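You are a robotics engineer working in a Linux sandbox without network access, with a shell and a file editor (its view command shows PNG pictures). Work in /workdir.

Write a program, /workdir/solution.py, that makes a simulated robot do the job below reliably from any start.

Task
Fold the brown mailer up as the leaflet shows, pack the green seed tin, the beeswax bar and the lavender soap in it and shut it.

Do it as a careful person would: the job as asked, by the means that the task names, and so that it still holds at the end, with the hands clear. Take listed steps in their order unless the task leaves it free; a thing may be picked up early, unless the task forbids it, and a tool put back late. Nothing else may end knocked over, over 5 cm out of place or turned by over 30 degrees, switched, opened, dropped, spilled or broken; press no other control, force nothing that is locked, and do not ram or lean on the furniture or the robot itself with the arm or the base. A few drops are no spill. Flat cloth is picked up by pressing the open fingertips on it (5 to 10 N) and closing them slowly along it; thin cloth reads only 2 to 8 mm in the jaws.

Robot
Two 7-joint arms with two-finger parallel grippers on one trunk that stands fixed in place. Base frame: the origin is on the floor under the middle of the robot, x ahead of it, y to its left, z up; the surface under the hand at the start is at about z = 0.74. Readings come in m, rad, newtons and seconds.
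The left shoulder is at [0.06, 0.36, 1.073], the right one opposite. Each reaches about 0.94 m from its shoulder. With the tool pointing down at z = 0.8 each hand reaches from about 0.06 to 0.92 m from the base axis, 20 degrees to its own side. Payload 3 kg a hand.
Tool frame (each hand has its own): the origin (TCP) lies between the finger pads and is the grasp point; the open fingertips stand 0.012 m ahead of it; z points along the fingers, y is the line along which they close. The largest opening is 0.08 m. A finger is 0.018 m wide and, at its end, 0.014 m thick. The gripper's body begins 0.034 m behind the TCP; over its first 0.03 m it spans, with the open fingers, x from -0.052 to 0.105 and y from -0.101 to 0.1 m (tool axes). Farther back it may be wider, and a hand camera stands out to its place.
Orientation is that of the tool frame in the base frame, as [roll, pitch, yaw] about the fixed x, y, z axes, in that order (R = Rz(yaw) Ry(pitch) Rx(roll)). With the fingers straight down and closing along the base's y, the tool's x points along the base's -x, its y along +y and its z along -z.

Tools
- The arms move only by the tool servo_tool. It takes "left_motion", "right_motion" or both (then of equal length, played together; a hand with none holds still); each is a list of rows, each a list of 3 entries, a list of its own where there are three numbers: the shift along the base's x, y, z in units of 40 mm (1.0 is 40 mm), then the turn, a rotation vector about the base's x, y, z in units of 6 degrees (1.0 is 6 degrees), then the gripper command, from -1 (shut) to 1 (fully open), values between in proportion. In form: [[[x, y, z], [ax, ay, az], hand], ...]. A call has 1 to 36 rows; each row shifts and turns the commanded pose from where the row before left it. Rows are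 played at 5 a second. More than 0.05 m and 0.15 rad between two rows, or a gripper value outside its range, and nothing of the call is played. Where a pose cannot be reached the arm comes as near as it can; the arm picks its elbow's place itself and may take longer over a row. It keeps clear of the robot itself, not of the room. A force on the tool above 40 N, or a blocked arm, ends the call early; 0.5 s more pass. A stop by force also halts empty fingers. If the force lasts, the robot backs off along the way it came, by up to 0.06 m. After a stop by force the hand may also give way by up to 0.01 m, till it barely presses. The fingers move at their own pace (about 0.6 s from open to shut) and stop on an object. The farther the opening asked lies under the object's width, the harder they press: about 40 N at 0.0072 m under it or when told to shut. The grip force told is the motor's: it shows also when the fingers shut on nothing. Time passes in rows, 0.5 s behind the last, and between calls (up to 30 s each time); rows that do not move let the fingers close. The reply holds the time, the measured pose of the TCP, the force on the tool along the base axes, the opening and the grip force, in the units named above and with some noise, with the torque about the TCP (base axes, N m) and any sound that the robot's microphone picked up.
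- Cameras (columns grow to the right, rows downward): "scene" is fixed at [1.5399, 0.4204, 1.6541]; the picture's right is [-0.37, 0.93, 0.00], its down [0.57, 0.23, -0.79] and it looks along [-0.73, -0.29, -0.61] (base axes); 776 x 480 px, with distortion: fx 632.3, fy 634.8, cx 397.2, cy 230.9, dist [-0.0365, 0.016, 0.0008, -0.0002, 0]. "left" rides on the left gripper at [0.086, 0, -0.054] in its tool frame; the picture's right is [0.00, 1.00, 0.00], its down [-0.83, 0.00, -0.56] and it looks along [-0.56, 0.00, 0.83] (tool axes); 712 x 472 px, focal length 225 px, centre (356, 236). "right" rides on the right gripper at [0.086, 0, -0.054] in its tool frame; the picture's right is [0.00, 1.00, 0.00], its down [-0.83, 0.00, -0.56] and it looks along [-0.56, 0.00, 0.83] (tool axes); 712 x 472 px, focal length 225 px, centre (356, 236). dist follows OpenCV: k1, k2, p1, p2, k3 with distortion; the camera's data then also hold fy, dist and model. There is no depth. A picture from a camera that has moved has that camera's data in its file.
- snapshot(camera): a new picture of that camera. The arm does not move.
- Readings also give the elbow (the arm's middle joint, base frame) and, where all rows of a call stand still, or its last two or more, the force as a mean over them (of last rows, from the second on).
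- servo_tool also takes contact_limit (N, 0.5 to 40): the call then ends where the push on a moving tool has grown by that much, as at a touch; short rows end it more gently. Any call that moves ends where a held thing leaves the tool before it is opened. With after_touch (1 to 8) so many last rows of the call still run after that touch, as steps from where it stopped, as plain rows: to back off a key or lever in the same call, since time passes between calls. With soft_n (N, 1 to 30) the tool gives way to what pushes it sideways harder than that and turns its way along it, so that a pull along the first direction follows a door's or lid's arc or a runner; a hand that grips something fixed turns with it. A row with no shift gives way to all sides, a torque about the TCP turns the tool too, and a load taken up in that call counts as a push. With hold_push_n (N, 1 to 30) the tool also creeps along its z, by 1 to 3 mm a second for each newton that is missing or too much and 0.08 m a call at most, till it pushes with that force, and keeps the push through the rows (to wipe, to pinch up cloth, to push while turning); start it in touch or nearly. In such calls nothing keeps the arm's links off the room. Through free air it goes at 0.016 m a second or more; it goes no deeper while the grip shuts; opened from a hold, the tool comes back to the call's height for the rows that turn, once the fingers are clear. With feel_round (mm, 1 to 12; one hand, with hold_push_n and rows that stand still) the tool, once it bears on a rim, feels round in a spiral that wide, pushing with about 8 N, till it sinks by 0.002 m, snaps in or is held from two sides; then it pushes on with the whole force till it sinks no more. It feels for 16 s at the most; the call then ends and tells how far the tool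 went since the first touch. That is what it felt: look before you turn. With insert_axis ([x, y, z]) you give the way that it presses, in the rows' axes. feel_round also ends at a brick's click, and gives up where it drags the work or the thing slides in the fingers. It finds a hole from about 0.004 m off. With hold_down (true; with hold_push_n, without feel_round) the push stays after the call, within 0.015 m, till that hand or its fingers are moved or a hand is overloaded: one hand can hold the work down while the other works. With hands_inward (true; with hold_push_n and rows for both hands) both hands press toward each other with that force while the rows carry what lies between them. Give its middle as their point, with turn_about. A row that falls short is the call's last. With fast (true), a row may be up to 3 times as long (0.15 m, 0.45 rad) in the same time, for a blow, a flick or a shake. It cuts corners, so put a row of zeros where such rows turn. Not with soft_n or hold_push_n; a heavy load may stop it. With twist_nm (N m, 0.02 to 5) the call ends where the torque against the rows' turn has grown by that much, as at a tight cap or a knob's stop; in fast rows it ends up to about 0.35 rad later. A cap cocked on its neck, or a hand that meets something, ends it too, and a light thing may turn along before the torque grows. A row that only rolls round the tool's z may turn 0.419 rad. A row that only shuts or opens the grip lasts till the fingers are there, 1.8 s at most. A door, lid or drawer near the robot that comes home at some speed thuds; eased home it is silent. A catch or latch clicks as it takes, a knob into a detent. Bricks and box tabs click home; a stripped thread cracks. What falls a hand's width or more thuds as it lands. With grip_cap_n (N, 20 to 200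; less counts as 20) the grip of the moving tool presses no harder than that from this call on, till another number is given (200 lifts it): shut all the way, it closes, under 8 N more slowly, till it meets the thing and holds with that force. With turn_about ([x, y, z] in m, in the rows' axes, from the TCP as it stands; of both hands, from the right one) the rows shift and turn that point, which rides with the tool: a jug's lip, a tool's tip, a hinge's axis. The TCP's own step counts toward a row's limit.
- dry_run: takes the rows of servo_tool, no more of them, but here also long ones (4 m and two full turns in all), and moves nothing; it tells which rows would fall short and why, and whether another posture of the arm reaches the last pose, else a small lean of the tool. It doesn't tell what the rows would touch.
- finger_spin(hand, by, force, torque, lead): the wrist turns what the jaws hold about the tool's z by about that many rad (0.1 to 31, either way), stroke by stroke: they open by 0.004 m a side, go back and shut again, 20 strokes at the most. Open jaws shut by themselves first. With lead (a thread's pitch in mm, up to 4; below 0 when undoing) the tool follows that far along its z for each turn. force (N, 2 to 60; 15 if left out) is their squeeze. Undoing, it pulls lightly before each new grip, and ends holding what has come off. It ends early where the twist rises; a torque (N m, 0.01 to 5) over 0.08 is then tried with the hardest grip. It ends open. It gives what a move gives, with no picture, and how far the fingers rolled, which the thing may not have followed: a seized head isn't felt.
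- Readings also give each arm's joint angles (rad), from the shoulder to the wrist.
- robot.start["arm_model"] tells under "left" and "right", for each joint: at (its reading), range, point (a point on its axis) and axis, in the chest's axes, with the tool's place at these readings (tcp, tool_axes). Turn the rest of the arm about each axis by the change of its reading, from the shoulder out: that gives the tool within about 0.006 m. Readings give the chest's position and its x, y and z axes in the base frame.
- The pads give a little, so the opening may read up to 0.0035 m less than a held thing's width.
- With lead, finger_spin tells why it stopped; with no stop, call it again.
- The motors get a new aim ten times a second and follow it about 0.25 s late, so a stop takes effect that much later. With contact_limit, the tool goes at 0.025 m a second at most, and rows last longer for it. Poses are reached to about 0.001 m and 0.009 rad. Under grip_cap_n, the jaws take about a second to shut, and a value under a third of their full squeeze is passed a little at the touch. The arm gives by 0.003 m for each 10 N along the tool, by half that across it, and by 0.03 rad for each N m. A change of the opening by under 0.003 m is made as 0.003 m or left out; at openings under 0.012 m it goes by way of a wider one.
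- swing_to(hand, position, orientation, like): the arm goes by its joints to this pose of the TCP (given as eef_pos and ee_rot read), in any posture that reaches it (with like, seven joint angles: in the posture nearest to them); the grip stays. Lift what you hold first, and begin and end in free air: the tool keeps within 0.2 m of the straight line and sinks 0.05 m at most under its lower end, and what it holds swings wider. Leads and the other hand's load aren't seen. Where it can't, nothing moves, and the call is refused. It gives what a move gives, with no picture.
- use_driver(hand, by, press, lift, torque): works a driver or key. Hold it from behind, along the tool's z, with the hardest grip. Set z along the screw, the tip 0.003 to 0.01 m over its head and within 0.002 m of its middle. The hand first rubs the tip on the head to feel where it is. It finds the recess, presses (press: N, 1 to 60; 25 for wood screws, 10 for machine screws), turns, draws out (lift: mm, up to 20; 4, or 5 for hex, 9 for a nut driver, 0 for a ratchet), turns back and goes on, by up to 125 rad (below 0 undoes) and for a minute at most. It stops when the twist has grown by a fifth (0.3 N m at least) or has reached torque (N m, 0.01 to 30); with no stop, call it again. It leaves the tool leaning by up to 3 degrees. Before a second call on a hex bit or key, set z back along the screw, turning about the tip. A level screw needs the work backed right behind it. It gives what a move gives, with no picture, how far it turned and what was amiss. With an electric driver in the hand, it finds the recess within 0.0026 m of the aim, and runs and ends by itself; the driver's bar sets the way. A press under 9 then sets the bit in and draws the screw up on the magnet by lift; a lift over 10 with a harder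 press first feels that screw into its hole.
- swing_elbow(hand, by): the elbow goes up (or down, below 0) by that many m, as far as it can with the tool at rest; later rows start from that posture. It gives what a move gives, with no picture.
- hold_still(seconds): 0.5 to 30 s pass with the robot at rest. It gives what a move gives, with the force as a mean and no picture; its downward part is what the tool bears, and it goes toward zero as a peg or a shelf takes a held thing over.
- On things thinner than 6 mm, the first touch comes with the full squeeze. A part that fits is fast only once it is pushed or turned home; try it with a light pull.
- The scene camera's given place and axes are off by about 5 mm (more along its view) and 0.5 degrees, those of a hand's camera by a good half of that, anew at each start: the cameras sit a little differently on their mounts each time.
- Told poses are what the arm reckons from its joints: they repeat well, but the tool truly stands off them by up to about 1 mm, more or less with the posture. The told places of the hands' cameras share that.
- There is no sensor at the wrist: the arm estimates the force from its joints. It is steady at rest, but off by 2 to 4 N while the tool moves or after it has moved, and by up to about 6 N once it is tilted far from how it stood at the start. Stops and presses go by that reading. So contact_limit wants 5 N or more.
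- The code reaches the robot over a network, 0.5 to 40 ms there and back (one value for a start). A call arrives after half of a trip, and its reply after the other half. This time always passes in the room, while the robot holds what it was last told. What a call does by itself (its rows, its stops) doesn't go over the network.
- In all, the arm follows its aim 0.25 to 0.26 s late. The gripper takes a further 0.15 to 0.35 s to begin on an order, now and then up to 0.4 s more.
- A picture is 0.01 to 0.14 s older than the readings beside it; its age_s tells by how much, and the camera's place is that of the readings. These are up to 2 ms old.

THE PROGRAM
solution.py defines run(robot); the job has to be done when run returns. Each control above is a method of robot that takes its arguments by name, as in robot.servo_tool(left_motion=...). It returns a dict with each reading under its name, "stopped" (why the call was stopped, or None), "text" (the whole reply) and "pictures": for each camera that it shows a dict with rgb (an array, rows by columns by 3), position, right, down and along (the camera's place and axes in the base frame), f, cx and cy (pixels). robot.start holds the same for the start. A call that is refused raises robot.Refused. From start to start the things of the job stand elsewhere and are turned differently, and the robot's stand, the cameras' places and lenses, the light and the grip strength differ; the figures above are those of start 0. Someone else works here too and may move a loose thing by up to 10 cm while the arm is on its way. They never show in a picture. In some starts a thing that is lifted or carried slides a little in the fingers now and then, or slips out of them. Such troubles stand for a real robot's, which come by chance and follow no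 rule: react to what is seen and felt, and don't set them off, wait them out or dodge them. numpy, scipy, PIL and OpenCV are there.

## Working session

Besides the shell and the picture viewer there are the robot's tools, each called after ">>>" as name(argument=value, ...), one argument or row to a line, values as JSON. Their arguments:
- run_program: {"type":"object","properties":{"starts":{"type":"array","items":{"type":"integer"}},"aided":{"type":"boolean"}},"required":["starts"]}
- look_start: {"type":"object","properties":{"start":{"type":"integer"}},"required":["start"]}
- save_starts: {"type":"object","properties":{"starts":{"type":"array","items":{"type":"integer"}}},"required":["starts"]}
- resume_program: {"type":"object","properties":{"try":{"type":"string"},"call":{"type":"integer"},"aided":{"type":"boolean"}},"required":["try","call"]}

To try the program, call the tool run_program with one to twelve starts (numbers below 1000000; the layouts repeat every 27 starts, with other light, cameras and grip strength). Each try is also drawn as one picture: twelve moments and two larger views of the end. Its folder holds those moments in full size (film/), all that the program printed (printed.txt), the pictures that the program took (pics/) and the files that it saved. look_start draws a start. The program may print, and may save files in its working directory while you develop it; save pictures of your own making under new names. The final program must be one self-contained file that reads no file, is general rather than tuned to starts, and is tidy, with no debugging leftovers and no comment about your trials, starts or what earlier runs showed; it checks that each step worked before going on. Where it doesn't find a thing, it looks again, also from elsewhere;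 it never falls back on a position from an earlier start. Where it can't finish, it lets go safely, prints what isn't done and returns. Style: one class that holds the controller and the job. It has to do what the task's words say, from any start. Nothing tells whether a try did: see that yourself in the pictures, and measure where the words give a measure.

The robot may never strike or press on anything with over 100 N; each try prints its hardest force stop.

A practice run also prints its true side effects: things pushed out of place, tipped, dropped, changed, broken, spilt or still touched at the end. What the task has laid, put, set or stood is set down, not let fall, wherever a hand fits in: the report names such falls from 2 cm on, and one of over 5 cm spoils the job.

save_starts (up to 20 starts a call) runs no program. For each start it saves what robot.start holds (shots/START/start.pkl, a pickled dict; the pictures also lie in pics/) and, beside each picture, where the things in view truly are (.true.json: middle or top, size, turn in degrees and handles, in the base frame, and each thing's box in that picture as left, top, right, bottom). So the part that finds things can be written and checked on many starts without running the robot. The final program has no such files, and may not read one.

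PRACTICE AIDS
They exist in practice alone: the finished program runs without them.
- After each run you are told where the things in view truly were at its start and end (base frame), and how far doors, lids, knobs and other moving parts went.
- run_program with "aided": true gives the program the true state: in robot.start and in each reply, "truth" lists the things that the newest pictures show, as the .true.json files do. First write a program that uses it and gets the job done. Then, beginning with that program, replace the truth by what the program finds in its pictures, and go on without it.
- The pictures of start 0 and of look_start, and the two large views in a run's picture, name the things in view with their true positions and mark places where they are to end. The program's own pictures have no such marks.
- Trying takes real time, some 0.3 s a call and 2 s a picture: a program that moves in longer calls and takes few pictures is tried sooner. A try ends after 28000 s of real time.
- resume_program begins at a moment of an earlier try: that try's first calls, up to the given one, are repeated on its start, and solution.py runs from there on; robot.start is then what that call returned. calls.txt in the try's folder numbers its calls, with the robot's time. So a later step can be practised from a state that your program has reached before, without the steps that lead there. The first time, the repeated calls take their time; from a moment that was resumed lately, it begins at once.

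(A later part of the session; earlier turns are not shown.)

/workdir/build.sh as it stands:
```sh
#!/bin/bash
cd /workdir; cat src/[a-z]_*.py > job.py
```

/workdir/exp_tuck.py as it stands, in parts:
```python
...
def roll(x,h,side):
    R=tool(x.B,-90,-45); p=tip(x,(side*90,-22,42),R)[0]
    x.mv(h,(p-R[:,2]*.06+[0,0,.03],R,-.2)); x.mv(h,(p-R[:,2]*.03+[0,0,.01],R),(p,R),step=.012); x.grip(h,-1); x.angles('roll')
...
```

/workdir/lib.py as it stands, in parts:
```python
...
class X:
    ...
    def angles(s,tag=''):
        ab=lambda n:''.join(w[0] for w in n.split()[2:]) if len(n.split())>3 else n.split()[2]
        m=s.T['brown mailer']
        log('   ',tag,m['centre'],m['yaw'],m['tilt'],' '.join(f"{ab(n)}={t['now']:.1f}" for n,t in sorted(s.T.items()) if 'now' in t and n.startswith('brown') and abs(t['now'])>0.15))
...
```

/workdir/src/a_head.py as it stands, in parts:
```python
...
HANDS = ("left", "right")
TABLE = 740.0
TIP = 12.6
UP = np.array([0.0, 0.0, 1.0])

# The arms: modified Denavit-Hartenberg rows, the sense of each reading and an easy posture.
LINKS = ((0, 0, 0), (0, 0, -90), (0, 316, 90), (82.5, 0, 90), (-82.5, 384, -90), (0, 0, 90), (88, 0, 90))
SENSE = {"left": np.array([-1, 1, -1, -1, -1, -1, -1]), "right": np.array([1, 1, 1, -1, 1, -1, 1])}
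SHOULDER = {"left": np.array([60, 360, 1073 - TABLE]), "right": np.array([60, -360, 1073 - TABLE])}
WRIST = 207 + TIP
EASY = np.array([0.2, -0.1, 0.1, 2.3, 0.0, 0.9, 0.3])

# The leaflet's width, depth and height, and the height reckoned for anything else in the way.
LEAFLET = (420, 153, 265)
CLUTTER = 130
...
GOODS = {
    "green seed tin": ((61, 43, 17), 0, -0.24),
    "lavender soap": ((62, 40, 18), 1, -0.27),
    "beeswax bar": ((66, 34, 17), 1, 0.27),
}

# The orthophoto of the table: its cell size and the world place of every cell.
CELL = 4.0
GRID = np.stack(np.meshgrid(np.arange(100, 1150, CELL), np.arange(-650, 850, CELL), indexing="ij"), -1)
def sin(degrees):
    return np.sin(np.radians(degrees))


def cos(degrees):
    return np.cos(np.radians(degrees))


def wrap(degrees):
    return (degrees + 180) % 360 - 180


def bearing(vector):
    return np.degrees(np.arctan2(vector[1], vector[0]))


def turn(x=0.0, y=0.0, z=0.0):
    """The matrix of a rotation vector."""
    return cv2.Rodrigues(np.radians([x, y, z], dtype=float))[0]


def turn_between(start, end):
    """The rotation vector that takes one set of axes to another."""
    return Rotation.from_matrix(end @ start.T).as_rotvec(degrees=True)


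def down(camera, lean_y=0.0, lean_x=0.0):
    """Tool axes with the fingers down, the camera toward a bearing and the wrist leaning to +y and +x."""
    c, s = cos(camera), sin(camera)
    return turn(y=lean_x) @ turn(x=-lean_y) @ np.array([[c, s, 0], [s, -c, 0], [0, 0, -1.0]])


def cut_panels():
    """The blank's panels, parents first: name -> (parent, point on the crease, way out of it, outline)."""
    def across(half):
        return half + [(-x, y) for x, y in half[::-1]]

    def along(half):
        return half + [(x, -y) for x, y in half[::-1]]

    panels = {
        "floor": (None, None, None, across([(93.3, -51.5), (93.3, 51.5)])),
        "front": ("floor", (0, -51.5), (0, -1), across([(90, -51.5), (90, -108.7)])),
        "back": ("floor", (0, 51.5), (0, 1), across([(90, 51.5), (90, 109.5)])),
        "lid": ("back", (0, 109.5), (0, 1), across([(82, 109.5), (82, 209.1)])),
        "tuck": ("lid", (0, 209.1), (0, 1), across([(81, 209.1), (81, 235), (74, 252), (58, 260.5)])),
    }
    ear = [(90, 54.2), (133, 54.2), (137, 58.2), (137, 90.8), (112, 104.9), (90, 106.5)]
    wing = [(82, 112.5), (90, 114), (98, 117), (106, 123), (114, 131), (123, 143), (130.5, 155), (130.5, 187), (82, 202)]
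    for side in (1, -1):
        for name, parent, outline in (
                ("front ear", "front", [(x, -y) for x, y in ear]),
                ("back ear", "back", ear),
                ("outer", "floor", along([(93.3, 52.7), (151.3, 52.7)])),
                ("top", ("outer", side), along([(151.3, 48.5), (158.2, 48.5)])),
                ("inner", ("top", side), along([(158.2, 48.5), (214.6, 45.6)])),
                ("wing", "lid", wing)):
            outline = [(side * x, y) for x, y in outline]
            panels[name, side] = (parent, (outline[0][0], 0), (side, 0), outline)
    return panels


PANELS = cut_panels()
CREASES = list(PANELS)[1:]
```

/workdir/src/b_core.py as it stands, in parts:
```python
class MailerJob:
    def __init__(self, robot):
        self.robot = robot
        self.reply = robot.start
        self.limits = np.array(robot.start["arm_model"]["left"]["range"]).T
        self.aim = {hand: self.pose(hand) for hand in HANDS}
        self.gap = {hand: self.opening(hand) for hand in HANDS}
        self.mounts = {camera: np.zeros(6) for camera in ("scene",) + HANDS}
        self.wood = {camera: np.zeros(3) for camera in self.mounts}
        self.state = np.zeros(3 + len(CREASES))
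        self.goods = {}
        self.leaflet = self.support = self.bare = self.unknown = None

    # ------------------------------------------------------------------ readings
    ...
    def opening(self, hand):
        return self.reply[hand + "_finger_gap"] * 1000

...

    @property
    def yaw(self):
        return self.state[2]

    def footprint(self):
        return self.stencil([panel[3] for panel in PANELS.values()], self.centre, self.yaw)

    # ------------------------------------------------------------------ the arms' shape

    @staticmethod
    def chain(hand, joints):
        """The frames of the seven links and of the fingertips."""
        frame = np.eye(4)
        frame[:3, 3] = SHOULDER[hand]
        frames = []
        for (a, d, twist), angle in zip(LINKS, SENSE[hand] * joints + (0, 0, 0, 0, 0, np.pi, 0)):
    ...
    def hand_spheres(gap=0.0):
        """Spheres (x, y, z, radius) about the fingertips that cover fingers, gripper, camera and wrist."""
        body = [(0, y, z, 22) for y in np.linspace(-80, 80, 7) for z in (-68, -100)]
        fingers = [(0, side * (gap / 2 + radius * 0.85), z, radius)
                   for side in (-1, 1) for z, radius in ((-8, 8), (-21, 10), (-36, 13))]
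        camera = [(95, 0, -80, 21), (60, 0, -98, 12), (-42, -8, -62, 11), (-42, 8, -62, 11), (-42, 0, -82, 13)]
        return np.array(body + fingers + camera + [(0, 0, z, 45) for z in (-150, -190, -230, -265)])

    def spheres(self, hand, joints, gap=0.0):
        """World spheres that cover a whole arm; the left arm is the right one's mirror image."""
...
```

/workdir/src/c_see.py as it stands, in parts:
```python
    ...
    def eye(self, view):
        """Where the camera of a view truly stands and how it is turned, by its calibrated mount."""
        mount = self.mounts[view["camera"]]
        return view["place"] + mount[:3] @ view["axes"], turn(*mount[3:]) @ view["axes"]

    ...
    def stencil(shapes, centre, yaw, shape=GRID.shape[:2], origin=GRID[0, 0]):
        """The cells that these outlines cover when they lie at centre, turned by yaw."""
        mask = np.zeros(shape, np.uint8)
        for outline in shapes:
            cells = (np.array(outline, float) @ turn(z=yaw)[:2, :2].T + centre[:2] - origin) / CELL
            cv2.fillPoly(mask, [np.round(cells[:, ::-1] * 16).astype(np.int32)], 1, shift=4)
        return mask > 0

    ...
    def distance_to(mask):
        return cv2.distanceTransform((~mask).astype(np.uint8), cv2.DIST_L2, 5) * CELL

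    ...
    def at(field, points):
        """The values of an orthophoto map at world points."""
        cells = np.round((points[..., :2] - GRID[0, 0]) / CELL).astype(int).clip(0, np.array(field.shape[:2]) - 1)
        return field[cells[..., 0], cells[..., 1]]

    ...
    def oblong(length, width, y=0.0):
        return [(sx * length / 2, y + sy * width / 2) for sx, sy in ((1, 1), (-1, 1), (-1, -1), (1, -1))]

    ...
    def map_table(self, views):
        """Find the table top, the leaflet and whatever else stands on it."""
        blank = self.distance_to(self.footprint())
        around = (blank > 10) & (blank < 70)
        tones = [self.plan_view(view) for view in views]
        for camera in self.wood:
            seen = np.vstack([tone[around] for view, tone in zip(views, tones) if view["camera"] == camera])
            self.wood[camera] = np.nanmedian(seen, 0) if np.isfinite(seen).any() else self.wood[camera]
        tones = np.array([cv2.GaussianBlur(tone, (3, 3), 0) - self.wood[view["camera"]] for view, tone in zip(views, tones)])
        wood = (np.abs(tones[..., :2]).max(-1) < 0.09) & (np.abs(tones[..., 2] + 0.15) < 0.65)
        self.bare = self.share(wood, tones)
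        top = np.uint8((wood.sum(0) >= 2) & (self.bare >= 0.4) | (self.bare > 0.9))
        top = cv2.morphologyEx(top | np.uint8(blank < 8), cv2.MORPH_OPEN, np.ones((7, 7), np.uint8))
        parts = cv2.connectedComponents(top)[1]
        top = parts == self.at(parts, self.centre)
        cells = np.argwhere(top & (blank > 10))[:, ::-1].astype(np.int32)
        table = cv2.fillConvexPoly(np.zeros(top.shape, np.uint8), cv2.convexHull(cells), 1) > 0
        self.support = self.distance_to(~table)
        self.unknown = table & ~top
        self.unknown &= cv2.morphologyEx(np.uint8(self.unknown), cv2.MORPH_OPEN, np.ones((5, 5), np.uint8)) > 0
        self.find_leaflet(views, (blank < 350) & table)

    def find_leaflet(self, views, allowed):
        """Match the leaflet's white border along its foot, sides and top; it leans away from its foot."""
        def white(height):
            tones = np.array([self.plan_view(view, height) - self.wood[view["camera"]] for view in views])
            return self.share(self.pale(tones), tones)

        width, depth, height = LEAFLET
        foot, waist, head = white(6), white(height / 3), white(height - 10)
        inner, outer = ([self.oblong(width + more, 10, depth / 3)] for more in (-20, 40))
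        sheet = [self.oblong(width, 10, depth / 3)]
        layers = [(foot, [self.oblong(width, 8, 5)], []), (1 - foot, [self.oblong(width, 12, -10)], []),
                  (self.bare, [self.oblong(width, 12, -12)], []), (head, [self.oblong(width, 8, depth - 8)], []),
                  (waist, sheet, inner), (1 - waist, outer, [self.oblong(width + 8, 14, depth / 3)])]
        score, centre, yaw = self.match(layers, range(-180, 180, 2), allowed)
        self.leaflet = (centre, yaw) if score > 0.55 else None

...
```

View /workdir/pics/o.png

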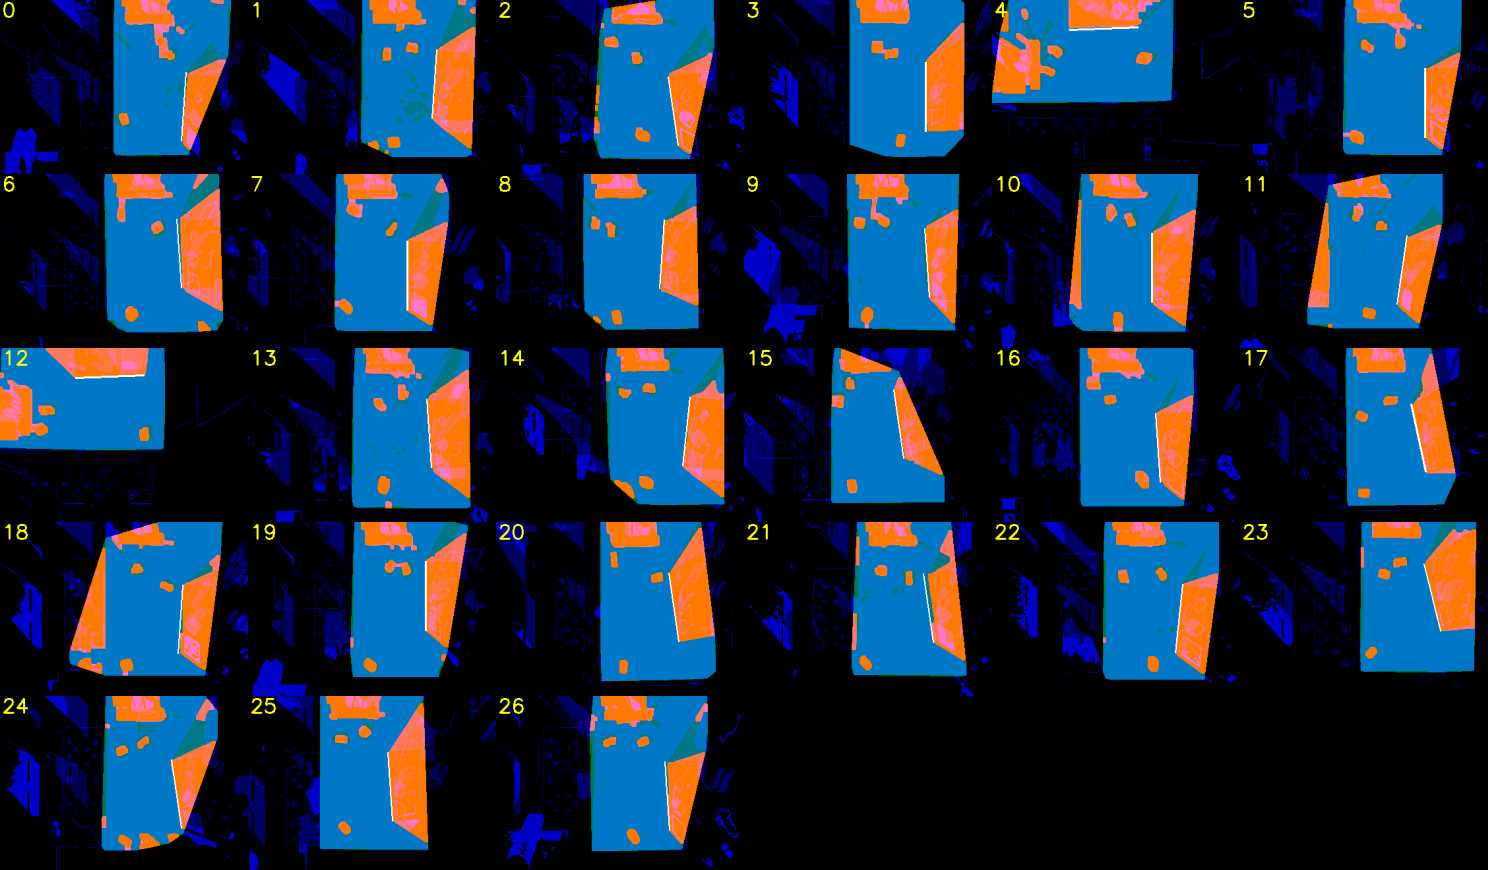

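```bash
cd /workdir && cut -c1-170 runs/048_start14/log.txt | grep -vE "^ *(CLEAR|  short)" | sed -n '1,200p' | grep -nE "grip|held|free|ear|right|open|EARS|SIDES|let go" | cut -c1-190 | head -32; echo; cut -c1-150 runs/046_start14/log.txt | head -24
```

```text
1:    grip [0.605, 0.043, 0.742] -89.0 0 bw=80.2 fw=87.0 lbe=-11.7 lfe=-10.8 llw=0.4 low=0.3 lwt=1.1 lid=-16.1 rbe=-11.1 rfe=-10.8 rlw=0.6
5:    held [0.606, 0.043, 0.742] -88.0 0 bw=66.5 fw=86.8 lbe=-11.7 lfe=-10.8 llw=0.4 low=0.3 lwt=1.1 lid=-16.1 rbe=162.8 rfe=-10.8 rlw=-1.0 row=0.2
7:    free [0.605, 0.042, 0.742] -89.0 0 bw=68.0 fw=87.0 lbe=-11.7 lfe=-10.8 llw=0.4 low=0.3 lwt=1.1 lid=-16.1 rbe=97.3 rfe=-10.8 rlw=-1.0 row=0.2
10:    held [0.605, 0.042, 0.742] -89.0 0 bw=69.0 fw=87.2 lbe=-11.7 lfe=-10.8 llw=0.4 low=0.3 lwt=1.1 lid=-16.1 rbe=97.3 rfe=165.5 rlw=-1.0 row=0.2
12:    free [0.605, 0.043, 0.742] -89.0 0 bw=69.4 fw=87.1 lbe=-11.7 lfe=-10.8 llw=0.4 low=0.3 lwt=1.1 lid=-16.1 rbe=97.3 rfe=98.8 rlw=-1.0 row=0.2
13:    let go [0.605, 0.043, 0.741] -89.0 0 bw=69.4 fw=86.3 lbe=-11.7 lfe=-10.8 liw=1.2 llw=0.4 low=0.3 lwt=1.1 lid=-16.1 rbe=97.3 rfe=98.8 rlw=-0.9 row=0.2
14:    grip [0.605, 0.041, 0.742] -90.0 0 bw=69.6 fw=87.3 lbe=-11.7 lfe=-10.8 liw=1.2 llw=0.4 low=0.2 lwt=1.1 lid=-16.1 rbe=97.2 rfe=98.8 rlw=-0.9 row=0.2
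18:    held [0.606, 0.04, 0.742] -91.0 0 bw=67.0 fw=87.0 lbe=163.2 lfe=-10.8 liw=1.2 llw=0.4 low=0.2 lwt=1.1 lid=-16.2 rbe=97.2 rfe=98.8 rlw=-0.9 row=0.2
20:    free [0.605, 0.041, 0.742] -90.0 0 bw=68.3 fw=87.3 lbe=97.5 lfe=-10.8 liw=1.2 llw=0.4 low=0.2 lwt=1.1 lid=-16.2 rbe=97.2 rfe=98.8 rlw=-0.9 row=0.2
23:    held [0.605, 0.041, 0.742] -90.0 0 bw=69.1 fw=87.3 lbe=97.4 lfe=164.6 liw=1.2 llw=0.4 low=0.2 lwt=1.1 lid=-16.2 rbe=97.2 rfe=98.8 rlw=-0.9 row=0.3
25:    free [0.605, 0.041, 0.742] -90.0 0 bw=69.5 fw=87.3 lbe=97.4 lfe=98.2 liw=1.2 llw=0.4 low=0.2 lwt=1.1 lid=-16.2 rbe=97.2 rfe=98.8 rlw=-0.9 row=0.3
26:SIDES 61
27:ear [-87.   44.4  53.3] F[-4.2  1.7  1.1] 0.2 1.1 1.2 68.5 87.4 91.3 98.2 c[2. 1.] 0.0029
32:open [-85.6  20.3  43.8] F[-1.4  0.3 -1.2] 0.8 1.1 1.2 86.4 87.3 91.3 98.2 c[0. 0.]
33:    righted [0.605, 0.04, 0.742] -90.0 0 bw=85.4 fw=87.2 lbe=91.3 lfe=98.2 liw=1.2 low=0.8 lwt=1.1 lid=-17.5 rbe=97.2 rfe=98.7 rlw=-0.9 row=0.3
49:open [-84.4   0.5  26.6] F[-0.8  0.6 -1.3] 88.8 91.2 70.0 85.9 87.3 89.3 89.3 c[0. 0.]
50:    free [0.605, 0.04, 0.742] -90.0 0 bw=85.9 fw=87.3 lbe=88.2 lfe=89.2 liw=42.4 low=53.8 lwt=59.0 lid=-17.4 rbe=97.2 rfe=98.6 rlw=-0.9 row=0.8 rwt=0.4

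    off [0.585, -0.009, 0.741] 0.0 0 bw=138.3 fw=61.8 lbe=-5.6 lfe=-10.9 llw=0.4 low=4.1 lid=-37.4 rbe=-5.1 rfe=-10.6 rlw=0.6 tf=0.3
    out [0.585, -0.009, 0.741] 0.0 0 bw=141.5 fw=61.7 lbe=-11.0 lfe=-10.9 llw=0.4 low=4.1 lid=-16.9 rbe=-11.0 rfe=-10.6 rlw=0.6 tf=-0.3
148 [ 1.4 27.3 37.8] F[2.3 3.5 6.1] 141.2 -16.8 61.7 -10.9 -11.4 c[ 0. -2.]
152 [ 1.5 25.9 37.1] F[-0.8  6.2 11.2] 143.4 -16.8 61.7 -10.9 -13.6 c[ 0. -2.]
156 [ 1.4 24.6 36.7] F[ 0.3  5.3 14.7] 144.7 -16.7 61.7 -10.9 -16.9 c[ 0. -2.]
160 [ 1.9 22.2 35.8] F[-2.4  6.8 19.4] 146.5 -16.6 61.6 -10.9 -20.6 c[ 1. -4.]
    held [0.586, -0.012, 0.741] 0.0 0 bw=148.5 fw=61.6 lbe=-29.3 lfe=-10.9 llw=0.4 low=4.1 lid=-16.6 rbe=-29.3 rfe=-10.6 rlw=0.6 tf=-0.3
    eased [0.586, -0.017, 0.742] 0.0 0 bw=121.7 fw=61.5 lbe=-13.9 lfe=-10.9 llw=0.4 low=5.4 lid=-15.5 rbe=-13.9 rfe=-10.6 rlw=0.6 tf=-0.3
70 [ 0.9 35.9 42. ] F[-0.2  1.7  1.6] 121.4 -15.5 83.9 -10.9 -13.9 c[  1. -10.] [  0.6 -82.9  50.3] F[ 0.3 -0.8 -1.5]  c[  1. -10.]
90 [ 0.9 36.1 41.9] F[-0.4  2.2  2. ] 122.7 -15.5 101.5 -10.9 -13.9 c[  1. -10.] [  1.1 -67.6  53.6] F[-1.5 -3.3 -0.9]  c[  1. -10.]
110 [ 0.1 35.9 41.8] F[-0.2  3.2  1.8] 129.4 -15.5 114.0 -10.9 -13.9 c[ 0. -4.] [  1.  -51.9  50.9] F[-1.2 -4.8  0.6]  c[ 0. -4.]
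125 [ 0.3 35.9 41.8] F[0.  3.1 2. ] 135.5 -15.3 119.1 -10.9 -13.9 c[0. 5.] [  1.  -40.4  45.5] F[-2.9 -1.9  1.7]  c[0. 5.]
135 [ 0.1 35.8 41.9] F[-0.4  3.   2.3] 135.4 -16.1 127.9 -10.9 -13.9 c[0. 6.] [  0.7 -34.   41.6] F[-1.8 -2.2  3.2]  c[0. 6.]
143 [ 0.1 36.  42.2] F[0. 2. 3.] 135.0 -18.4 135.7 -10.9 -13.9 c[0. 5.] [  0.4 -29.6  37.6] F[-1.3 -1.5  3.3]  c[0. 5.]
149 [ 0.2 36.2 42.3] F[0.6 1.4 4.3] 134.8 -21.7 141.4 -12.2 -13.9 c[0. 6.] [  1.  -26.6  34.7] F[-0.2 -2.   6.9]  c[0. 6.]
154 [ 0.3 36.6 42.5] F[0.8 2.1 4. ] 134.4 -23.1 143.9 -15.8 -13.9 c[0. 6.] [  0.9 -25.2  33.3] F[-2.4 -4.7 10.4]  c[0. 6.]
    held [0.585, -0.002, 0.741] 0.0 0 bw=134.4 fw=144.7 lbe=-13.9 lfe=-19.9 llw=0.4 low=6.1 lid=-23.1 rbe=-13.9 rfe=-19.9 rlw=0.6 row=0.6 tf=-0.3
    released [0.584, 0.001, 0.745] 0.0 4 bw=85.2 fw=86.1 lbe=-13.9 lfe=-10.8 llw=0.4 low=6.1 lid=-16.5 rbe=-13.9 rfe=-10.8 rlw=0.6 row=0.5 tf=-0.3
    grip [0.584, 0.002, 0.745] 0.0 4 bw=84.0 fw=82.3 lbe=-13.9 lfe=-10.8 llw=0.4 low=3.3 lwt=2.6 lid=-16.5 rbe=-13.9 rfe=-10.8 rlw=0.6 row=0.5 tf=-0.3
    free [0.511, -0.116, 0.812] -86.0 68 bw=76.0 fw=70.0 lbe=-5.2 lfe=-10.7 llw=0.4 low=0.5 lwt=1.3 lid=-14.5 rbe=-11.1 rfe=-10.8 riw=0.4 rlw=0.5 row=
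EARS 27
    grip [0.538, -0.112, 0.741] -95.0 0 bw=76.5 fw=86.1 lbe=-5.9 lfe=-7.8 liw=1.2 llw=0.4 low=0.4 lwt=1.0 lid=-14.7 rbe=-9.7 rfe=-10.8 riw=0.5 rlw=0.5
  stopped: 32 stopped in row 7 (right hand): the force on the tool passed its limit at 40 N ; the commanded pose is now the measured one
     [0.538, -0.112, 0.741] -95.0 0 bw=76.5 fw=86.1 lbe=-8.4 lfe=-7.8 liw=1.2 llw=0.4 low=0.4 lwt=1.0 lid=-14.7 rbe=-9.7 rfe=-10.8 riw=0.5 rlw=0.5 row
```

```bash
cd /workdir/src && python3 - <<'E'
p='b_core.py'; s=open(p).read()
s=s.replace("        self.leaflet = self.support = self.bare = self.unknown = None\n","        self.packed = []\n        self.held = None\n        self.leaflet = self.support = self.bare = self.clutter = None\n")
a=s.index("    def footprint(self):"); b=s.index("    # ------------------------------------------------------------------ the arms' shape")
s=s[:a]+'''    def angle(self, crease):
        return self.state[3 + CREASES.index(crease)]

    def expect(self, angles):
        for crease, angle in angles.items():
            self.state[3 + CREASES.index(crease)] = angle

    def world(self, pose):
        """A pose given about the mailer, in the world."""
        spin = turn(z=self.yaw)
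        return (self.centre + spin @ pose[0], spin @ pose[1], *pose[2:])

    def local(self, point):
        return (point - self.centre) @ turn(z=self.yaw)

    def footprint(self, shift=0):
        return self.stencil([panel[3] for panel in PANELS.values()], self.centre + shift, self.yaw)

    @staticmethod
    def folded(state):
        """For each panel, the turn and shift that take it from the flat blank to its place in the world."""
        places = {"floor": (turn(z=state[2]), np.array([*state[:2], 0.0]))}
        for crease, angle in zip(CREASES, state[3:]):
            parent, point, way, _ = PANELS[crease]
            spin, shift = places[parent]
            fold, point = turn(way[1] * angle, -way[0] * angle), np.array([*point, 1.5])
            places[crease] = spin @ fold, shift + spin @ (point - fold @ point)
        return places

    def card_points(self):
        """World points along the rims of all panels."""
        return np.vstack([rim_points(PANELS[name][3], 18)[0] @ spin.T + shift
                          for name, (spin, shift) in self.folded(self.state).items()])

'''+s[b:]
s+='''    def solve(self, hand, pose, joints, rounds=40):
        """Joints that reach a pose by least steps, as the robot's own controller takes them, and the miss."""
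        for _ in range(rounds):
            frames = self.chain(hand, joints)
            tip = frames[7, :3, 3]
            error = np.r_[pose[0] - tip, 3.5 * turn_between(frames[7, :3, :3], pose[1])]
            miss = np.linalg.norm(error)
            if miss < 0.5:
                break
            axes = frames[:7, :3, 2] * SENSE[hand][:, None]
            rates = np.c_[np.cross(axes, tip - frames[:7, :3, 3]), 200 * axes].T
            step = rates.T @ np.linalg.solve(rates @ rates.T + 100 * np.eye(6), error * min(1, 80 / miss))
            joints = np.clip(joints + step, *self.limits)
        return joints, miss

    @staticmethod
    def spare_reach(hand, tips, axes):
        """How much farther from the shoulder the wrist could be with the fingertips at these places."""
        wrist = tips - WRIST * axes[:, 2] - SHOULDER[hand]
        along = wrist @ axes[:, 2]
        across = np.linalg.norm(wrist - along[..., None] * axes[:, 2], axis=-1)
        return 719 - np.hypot(along, across - 88)

    def room(self, points, but=()):
        """How far world points are from the leaflet, the clutter and the loose goods."""
        room = np.maximum(self.at(self.clutter, points), points[..., 2] - CLUTTER)
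        if self.leaflet:
            width, depth, height = LEAFLET
            x, y, z = np.moveaxis((points - self.leaflet[0]) @ turn(z=self.leaflet[1]), -1, 0)
            face = (z * depth - y * height) / np.hypot(depth, height)
            room = np.minimum(room, np.max([np.abs(x) - width / 2, face, z - height, y - depth - 50], 0))
        for name, (centre, yaw) in self.goods.items():
            if name not in (*but, *self.packed, self.held):
                beyond = np.abs((points - centre) @ turn(z=yaw)) - np.multiply(GOODS[name][0], (0.5, 0.5, 1))
                room = np.minimum(room, np.linalg.norm(beyond.clip(0), axis=-1))
        return room

    def hand_room(self, tips, axes, gap=0.0, but=()):
        """The room round a hand with its fingertips at each of these places."""
        balls = self.hand_spheres(gap)
        return (self.room(np.asarray(tips)[..., None, :] + balls[:, :3] @ axes.T, but) - balls[:, 3]).min(-1)

    @staticmethod
    def apart(these, those):
        """For each of these spheres, its distance from the nearest of those."""
        return (np.linalg.norm(these[:, None, :3] - those[:, :3], axis=2) - those[:, 3]).min(1) - these[:, 3]

    def surroundings(self, hand):
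        """Spheres over the other arm, both shoulders' columns and the mailer."""
        other = OTHER[hand]
        columns = [(*SHOULDER[side][:2], z, 70) for side in HANDS for z in (20, 100, 180)] + [(*SHOULDER[other], 90)]
        card = self.card_points()
        return np.vstack([self.spheres(other, self.joints(other), self.gap[other]), columns, np.c_[card, np.full(len(card), 4)]])

    def clearances(self, hand, joints, around):
        """The least distance from anything else of the arm's links, and of its hand."""
        balls = self.spheres(hand, joints, self.gap[hand])
        room = np.min([self.apart(balls, around), np.minimum(self.room(balls[:, :3]), balls[:, 2]) - balls[:, 3]], 0)
        links = len(balls) - len(self.hand_spheres())
        return room[2:links].min(), room[links:].min()

    def follow(self, hand, joints, way, around):
        """What it costs to servo through poses from these joints: misses, joints near their ends, narrow passes."""
        miss, free, room = 0.0, np.inf, np.inf
        for pose in way:
            joints, error = self.solve(hand, pose, joints, 15)
            miss = max(miss, error)
            free = min(free, np.abs(joints - self.limits).min())
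            room = min(room, self.clearances(hand, joints, around)[0])
        return 30 * miss + max(0, 40 - 100 * free) ** 2 / 10 + max(0, 50 - room) ** 2 / 10

    def posture(self, hand, way):
        """The cost and the joints of the best posture in which to begin a way."""
        around = self.surroundings(hand)
        now = self.joints(hand)
        heading = bearing(way[0][0] - SHOULDER[hand]) * SENSE[hand][0]
        options = []
        for swivel in (0, 0.7, -0.7, 1.4):
            seed = np.array([np.radians(heading) - 0.8 * swivel, 0.3 + 0.4 * abs(swivel), swivel, 1.9, 0, 0.9, 0])
            rolls = [np.append(seed[:6], roll) for roll in np.linspace(*self.limits[:, 6], 12)]
            seed = min(rolls, key=lambda r: np.linalg.norm(turn_between(self.chain(hand, r)[7, :3, :3], way[0][1])))
            joints, _ = self.solve(hand, way[0], seed)
            cost = self.follow(hand, joints, way, around) + 8 * abs(swivel) + np.abs(joints - now).max()
            options.append((cost, joints))
            if cost < 8:
                break
        return min(options, key=lambda option: option[0])

    # ------------------------------------------------------------------ moving

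    def move(self, left=(), right=(), step=30.0, sweep=7.0, **options):
        """Servo through world poses, both hands in time. Returns why the robot stopped early, if it did."""
        ways = {hand: way for hand, way in zip(HANDS, (left, right)) if len(way)}
        rows = {hand: [] for hand in ways}
        for index in range(max(map(len, ways.values()))):
            legs = {}
            for hand, way in ways.items():
                (was, were), (tip, axes, *gap) = self.aim[hand], way[min(index, len(way) - 1)]
                legs[hand] = tip - was - TIP * (axes - were)[:, 2], turn_between(were, axes)
                self.aim[hand], self.gap[hand] = (np.array(tip, float), axes), gap[0] if gap else self.gap[hand]
            count = int(1 + max(max(np.linalg.norm(shift) / step, np.linalg.norm(spin) / sweep) for shift, spin in legs.values()) - 1e-6)
            for hand, (shift, spin) in legs.items():
                row = [list(shift / count / 40), list(spin / count / 6), min(self.gap[hand], 80) / 40 - 1] if count else None
                rows[hand] += [row] * count if count else [[[0, 0, 0], [0, 0, 0], min(self.gap[hand], 80) / 40 - 1]]
        for first in range(0, max(map(len, rows.values())), 36):
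            self.reply = self.robot.servo_tool(**{hand + "_motion": rows[hand][first:first + 36] for hand in rows}, **options)
            stop = self.reply["stopped"]
            if stop:
                for hand in ways:
                    self.aim[hand] = self.pose(hand)
                if "as much as was asked" in stop or "left the tool" in stop:
                    return stop
                raise RuntimeError(stop)
        for hand in ways:
            if "hold_push_n" not in options and np.linalg.norm(self.pose(hand)[0] - self.aim[hand][0]) > 16:
                raise RuntimeError(f"the {hand} hand fell short")
        return None

    def go(self, hand, *way, **options):
        return self.move(**{hand: way}, **options)

    def work(self, hand, *way, **options):
        """Servo through poses given about the mailer."""
        return self.go(hand, *map(self.world, way), **options)

    def shift(self, hand, by=(0, 0, 0), back=0.0, **options):
        """Move a hand by a world vector and back along its fingers."""
        tip, axes = self.aim[hand]
        return self.go(hand, (tip + by - back * axes[:, 2], axes), **options)

    def grip(self, hand, gap, force=200):
        self.go(hand, (*self.aim[hand], gap), grip_cap_n=force)

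    def wait(self, seconds):
        self.reply = self.robot.hold_still(seconds=seconds)

    def press(self, hand, force, *way):
        """Press along the fingers, through any poses about the mailer, and keep pressing afterwards."""
        way = [self.world(pose) for pose in way] or [self.aim[hand]]
        self.go(hand, *way, *[way[-1]] * 3, step=8, sweep=3, hold_push_n=force, hold_down=True)
        if self.pose(hand)[0][2] > 11:
            raise RuntimeError(f"the {hand} hand is not pressing on flat card")

    def lift_off(self, hand, height=20):
        self.aim[hand] = self.pose(hand)
        self.shift(hand, height * UP, back=8, step=12)
        self.aim[hand] = self.pose(hand)

    def let_go(self, hand, gap=30):
        """Open, and draw back slowly so that the card is not taken along."""
        self.grip(hand, gap)
        tip, axes = self.aim[hand]
        self.go(hand, *[(tip - back * axes[:, 2], axes) for back in (3, 6, 10, 15, 20, 26, 36, 50)])

    def travel(self, hand, *way):
        """Swing to the first of these world poses, in the posture that suits them all, and as high as is needed."""
        around = self.surroundings(hand)
        goal = self.posture(hand, way)[1]
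        routes = []
        for heights in ((0, 0), (150, 0), (150, 150), (260, 0), (0, 260), (260, 260), (350, 350)):
            ends = [(tip + max(0, height - tip[2]) * UP, axes) for (tip, axes, *_), height in zip((self.aim[hand], way[0]), heights)]
            (start, miss), (end, other_miss) = (self.solve(hand, *pair) for pair in zip(ends, (self.joints(hand), goal)))
            room = min(min(self.clearances(hand, start + (end - start) * t, around)) for t in np.linspace(0.05, 0.95, 12))
            routes.append((min(room, 25) - 5 * max(miss + other_miss - 1, 0), ends, end))
            if routes[-1][0] >= 25:
                break
        for room, (start, (tip, axes)), joints in sorted(routes, key=lambda route: -route[0]):
            if room < 0:
                break
            if np.linalg.norm(start[0] - self.aim[hand][0]) > 1:
                self.go(hand, start, step=40)
            try:
                self.reply = self.robot.swing_to(
                    hand=hand, position=list((tip - TIP * axes[:, 2] + TABLE * UP) / 1000),
                    orientation=list(Rotation.from_matrix(axes).as_euler("xyz")), like=list(joints))
            except self.robot.Refused:
                continue
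            self.aim[hand] = self.pose(hand)
            if self.reply["stopped"]:
                raise RuntimeError(self.reply["stopped"])
            if np.linalg.norm(tip - way[0][0]) > 1 or way[0][2:] not in ((), (self.gap[hand],)):
                self.go(hand, way[0], step=40)
            return
        raise RuntimeError(f"no free way for the {hand} hand")

    def come(self, hand, *way):
        """Travel to the first of these poses about the mailer."""
        self.travel(hand, *map(self.world, way))

    def park(self, *hands):
        """Take hands up and aside, with their cameras on the mailer."""
        for hand in hands:
            side = SIDE[hand]
            tip = np.array([min(self.centre[0] - 60, 520), self.centre[1] + 230 * side, 300])
            if np.linalg.norm(tip - self.aim[hand][0]) > 40 or self.aim[hand][1][2, 2] > -0.99:
                self.travel(hand, (tip, down(110 * side)))

'''
open(p,'w').write(s)
p='a_head.py'; s=open(p).read()
s=s.replace('TABLE = 740.0','OTHER = {"left": "right", "right": "left"}\nSIDE = {"left": 1, "right": -1}\nTABLE = 740.0')
s=s.replace("each reading and an easy posture.","each reading, and where they stand.").replace("EASY = np.array([0.2, -0.1, 0.1, 2.3, 0.0, 0.9, 0.3])\n","")
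s=s.replace('''def cut_panels():''','''def raised(pose, height):
    return (pose[0] + height * UP, *pose[1:])


def rim_points(outline, spacing):
    """Points along an outline in the middle of the card, the way it runs there and the edge that each is on."""
    corners = np.c_[outline, np.full(len(outline), 1.5)]
    points, ways, edges = [], [], []
    for edge, (start, end) in enumerate(zip(corners, np.roll(corners, -1, 0))):
        length = np.linalg.norm(end - start)
        count = int(length / spacing) + 1
        points += [start + (end - start) * (i + 0.5) / count for i in range(count)]
        ways += [(end - start) / length] * count
        edges += [edge] * count
    return np.array(points), np.array(ways), np.array(edges)


def cut_panels():''')
open(p,'w').write(s)
p='c_see.py'; s=open(p).read()
a=s.index("        self.unknown = table & ~top"); b=s.index("    def find_leaflet(")
s=s[:a]+'''        self.find_leaflet(views, (blank < 350) & table)
        return table & ~top

    def map_clutter(self, covered):
        """Whatever covers the table is clutter, unless it is one of the goods or the leaflet hides it."""
        width = LEAFLET[0] / 2
        for name, (centre, yaw) in self.goods.items():
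            covered &= ~self.stencil([self.oblong(*np.add(GOODS[name][0][:2], 44))], centre, yaw)
        if self.leaflet:
            covered &= ~self.stencil([[(-width - 20, -25), (width + 20, -25), (width + 500, 400), (-width - 500, 400)]], *self.leaflet)
        covered = cv2.morphologyEx(np.uint8(covered & (self.support > 12)), cv2.MORPH_OPEN, np.ones((7, 7), np.uint8))
        self.clutter = self.distance_to(covered > 0)

'''+s[b:]
open(p,'w').write(s)
p='b_core.py'; s=open(p).read()
a=s.index("            count = int(1 + max("); b=s.index("        for first in range(0, max(")
s=s[:a]+'''            size = max(max(np.linalg.norm(shift) / step, np.linalg.norm(spin) / sweep) for shift, spin in legs.values())
            count = int(size + 0.999) or 1
            for hand, (shift, spin) in legs.items():
                rows[hand] += [[(shift / count / 40).tolist(), (spin / count / 6).tolist(), min(self.gap[hand] / 40 - 1, 1)]] * count
'''+s[b:]
s=s.replace("position=list((tip - TIP * axes[:, 2] + TABLE * UP) / 1000)","position=((tip - TIP * axes[:, 2] + TABLE * UP) / 1000).tolist()").replace('orientation=list(Rotation.from_matrix(axes).as_euler("xyz")), like=list(joints))','orientation=Rotation.from_matrix(axes).as_euler("xyz").tolist(), like=joints.tolist())')
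open(p,'w').write(s)
E
cat > e_goods.py <<'E'
    # ------------------------------------------------------------------ choosing where to work

    def station(self, poses, outline, yaw, near, but=()):
        """The place and turn of the mailer, close to these, at which the hands can take their poses.

        The poses (by hand) and the outline, which has to stay clear, are given about the mailer.
        """
        steps = np.arange(-240, 241, 12)
        places = near + np.array([(x, y, 0) for x in steps for y in steps])
        places = places[self.at(self.support, places) > 50]
        floor = np.array([(-80, -50, 0), (80, -50, 0), (80, 90, 0), (-80, 90, 0)])
        options = []
        for turned in yaw + np.array([0, -10, 10, 20]):
            spin = turn(z=turned)
            fit = np.minimum(self.at(self.support, places[:, None] + floor @ spin.T).min(1) / 12, 1)
            fit = np.minimum(fit, self.room(places[:, None] + np.array(outline) @ spin.T, but).min(1) / 20)
            for hand, way in poses.items():
                for tip, axes, *gap in way:
                    tips, axes = places + spin @ tip, spin @ axes
                    fit = np.min([fit, self.spare_reach(hand, tips, axes) / 25, self.hand_room(tips, axes, *gap, but=but) / 16], 0)
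            score = 100 * fit - np.linalg.norm(places - near, axis=1) / 8 - abs(turned - yaw) / 1.5
            options.append((score.max(), places[score.argmax()], turned))
        return max(options, key=lambda option: option[0])[1:]

    # ------------------------------------------------------------------ the goods

    def grips(self, name, leans):
        """Ways to take one of the goods, the likeliest first: hand, world pose and the width in the jaws."""
        centre, yaw = self.goods[name]
        size = GOODS[name][0]
        card = self.card_points()
        card = np.c_[card, np.zeros(len(card))][card[:, 2] > 8]
        options = []
        for quarter, lean, skew, inset in itertools.product(range(4), leans, (0, -12, 12, -24, 24), (0, 9, 16)):
            width, span = size[1 - quarter % 2], size[quarter % 2]
            gap = min(80, width + 22 + abs(skew) / 2)
            if lean > 0 and (quarter % 2 or skew or inset) or quarter % 2 and (abs(skew) > 12 or inset > span / 2 - 7):
                continue
            spin = turn(z=yaw + 90 * quarter)
            axes = spin @ turn(z=skew) @ down(0, 0, lean)
            tip = centre + spin @ (-inset, 0, 6.4 + 4.5 * sin(abs(lean))) + 5 * axes[:, 2] * (1, 1, 0)
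            balls = self.hand_spheres(gap)
            balls[:, :3] = tip + balls[:, :3] @ axes.T
            room = min(self.hand_room(tip, axes, gap, but=[name]), self.apart(balls, card).min() if len(card) else 99)
            cost = 0.3 * abs(lean) + 0.6 * abs(skew) + inset + 8 * (quarter % 2) + 3 * max(0, 12 - room)
            for hand in HANDS:
                spare = self.spare_reach(hand, tip, axes)
                across = max(0, -SIDE[hand] * centre[1]) / 20
                options.append((cost + across + max(0, 25 - spare) ** 2 / 12, hand, (tip, axes, gap), width))
        return sorted(options, key=lambda option: option[0])

    def pick(self, name, leans):
        """Take one of the goods and lift it a little. Returns the hand, and its pose about the good."""
        for _ in range(5):
            options = [(cost + self.posture(hand, [raised(pose, 70), pose])[0] / 3, hand, pose, width)
                       for cost, hand, pose, width in self.grips(name, leans)[:5]]
            _, hand, (tip, axes, gap), width = min(options, key=lambda option: option[0])
            centre, yaw = self.goods[name]
            hold = (tip - centre) @ turn(z=yaw), turn(z=-yaw) @ axes, gap

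            def pose():
                centre, yaw = self.goods[name]
                return centre + turn(z=yaw) @ hold[0], turn(z=yaw) @ hold[1], gap

            self.park(OTHER[hand])
            self.travel(hand, raised(pose(), 70), pose())
            if self.look_at_good(name, hand) > 25:
                continue
            self.go(hand, raised(pose(), 24), step=15)
            if self.look_at_good(name, hand) < 6 and not self.go(hand, pose(), step=6, contact_limit=8) \
                    and self.look_at_good(name, hand) < 6:
                self.grip(hand, 0, 20)
                self.shift(hand, 12 * UP, step=6)
                if abs(self.opening(hand) - width + 1) < 4.5:
                    self.held = name
                    return hand, hold
                self.shift(hand, -12 * UP, step=6, contact_limit=6)
                self.grip(hand, gap)
            self.shift(hand, 70 * UP, step=15)
            self.look_at_good(name, hand)
        raise RuntimeError(f"could not take hold of the {name}")

    def still_held(self, hand, stop):
        """Check after a move that the jaws have not lost what they carry."""
        if self.opening(hand) < 25:
            name, self.held = self.held, None
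            raise RuntimeError(f"the {name} slipped out of the jaws")
        if stop:
            raise RuntimeError(stop)

    def set_down(self, hand):
        """Lower what a hand holds till it rests, let it go and rise."""
        tip, axes = self.aim[hand]
        self.go(hand, (np.array([*tip[:2], 4 + 4.5 * np.hypot(*axes[:2, 2])]), axes), step=4, contact_limit=6)
        self.grip(hand, self.opening(hand) + 16)
        self.held = None
        self.shift(hand, 60 * UP, step=15)

    def clear_table(self, keep_free):
        """Move the goods out of the cells that the work needs, to places that a hand reaches upright."""
        places = np.dstack([GRID, np.zeros(GRID.shape[:2])])
        spare = np.max([self.spare_reach(hand, places, down(0)) for hand in HANDS], 0)
        hub = self.work_place[0]
        beside = (places[..., 0] < hub[0]) | (np.abs(places[..., 1] - hub[1]) > 300)
        fit = np.min([self.distance_to(keep_free) - 42, self.support - 42, spare - 25, self.room(places, GOODS) - 75], 0)
        fit = np.where(beside, fit, -99)
        for name in sorted(GOODS, key=lambda name: np.linalg.norm(self.goods[name][0])):
            if self.at(fit, self.goods[name][0]) > -12:
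                continue
            hand, hold = self.pick(name, (0, -15, -28, -36, -42))
            others = [np.linalg.norm(places - self.goods[other][0], axis=2) - 95 for other in GOODS if other != name]
            score = np.min([fit, *others], 0).clip(None, 4) - np.linalg.norm(places - SHOULDER[hand], axis=2) / 400
            spot = places[np.unravel_index(score.argmax(), score.shape)]
            self.carry_good(hand, hold, spot)

    def carry_good(self, hand, hold, spot):
        """Carry what a hand holds low over the table, turning it as suits the arm, and set it down at spot."""
        name = self.held
        centre, yaw = self.goods[name]
        around = self.surroundings(hand)
        options = []
        for by, height in itertools.product(range(-180, 181, 30), (34, 90)):
            way = [(centre + (spot - centre) * t + turn(z=yaw + by * t) @ hold[0] + rise * UP, turn(z=yaw + by * t) @ hold[1])
                   for t, rise in [(t, height) for t in np.linspace(0, 1, 9)] + [(1, 0)]]
            room = min(self.hand_room(tip, axes, hold[2] - 10) for tip, axes in way[1:])
            cost = 8 * max(0, 12 - room) + abs(by) / 15 + height / 3
            options.append((cost + self.follow(hand, self.joints(hand), way, around), way, by))
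        _, way, by = min(options, key=lambda option: option[0])
        self.still_held(hand, self.go(hand, *way[:-1], raised(way[-1], 10), step=25))
        self.goods[name] = spot, yaw + by
        self.set_down(hand)
        self.look_at_good(name, hand)

    def pack(self, name):
        """Set one of the goods down in the mailer and slide it to its place, clear of the next one."""
        side, release, rest = PLACES[name]
        width = GOODS[name][0][1]
        hand, _ = self.pick(name, (5,))
        axes = down(-90, -5)
        over, low = (np.array([release, -4.0, 100]), axes), (np.array([release, 1, 17 if side else 22.5]), axes)
        self.still_held(hand, self.shift(hand, 70 * UP, step=20))
        self.come(hand, (np.array([release, -45.0, 105]), axes), over, low)
        self.look()
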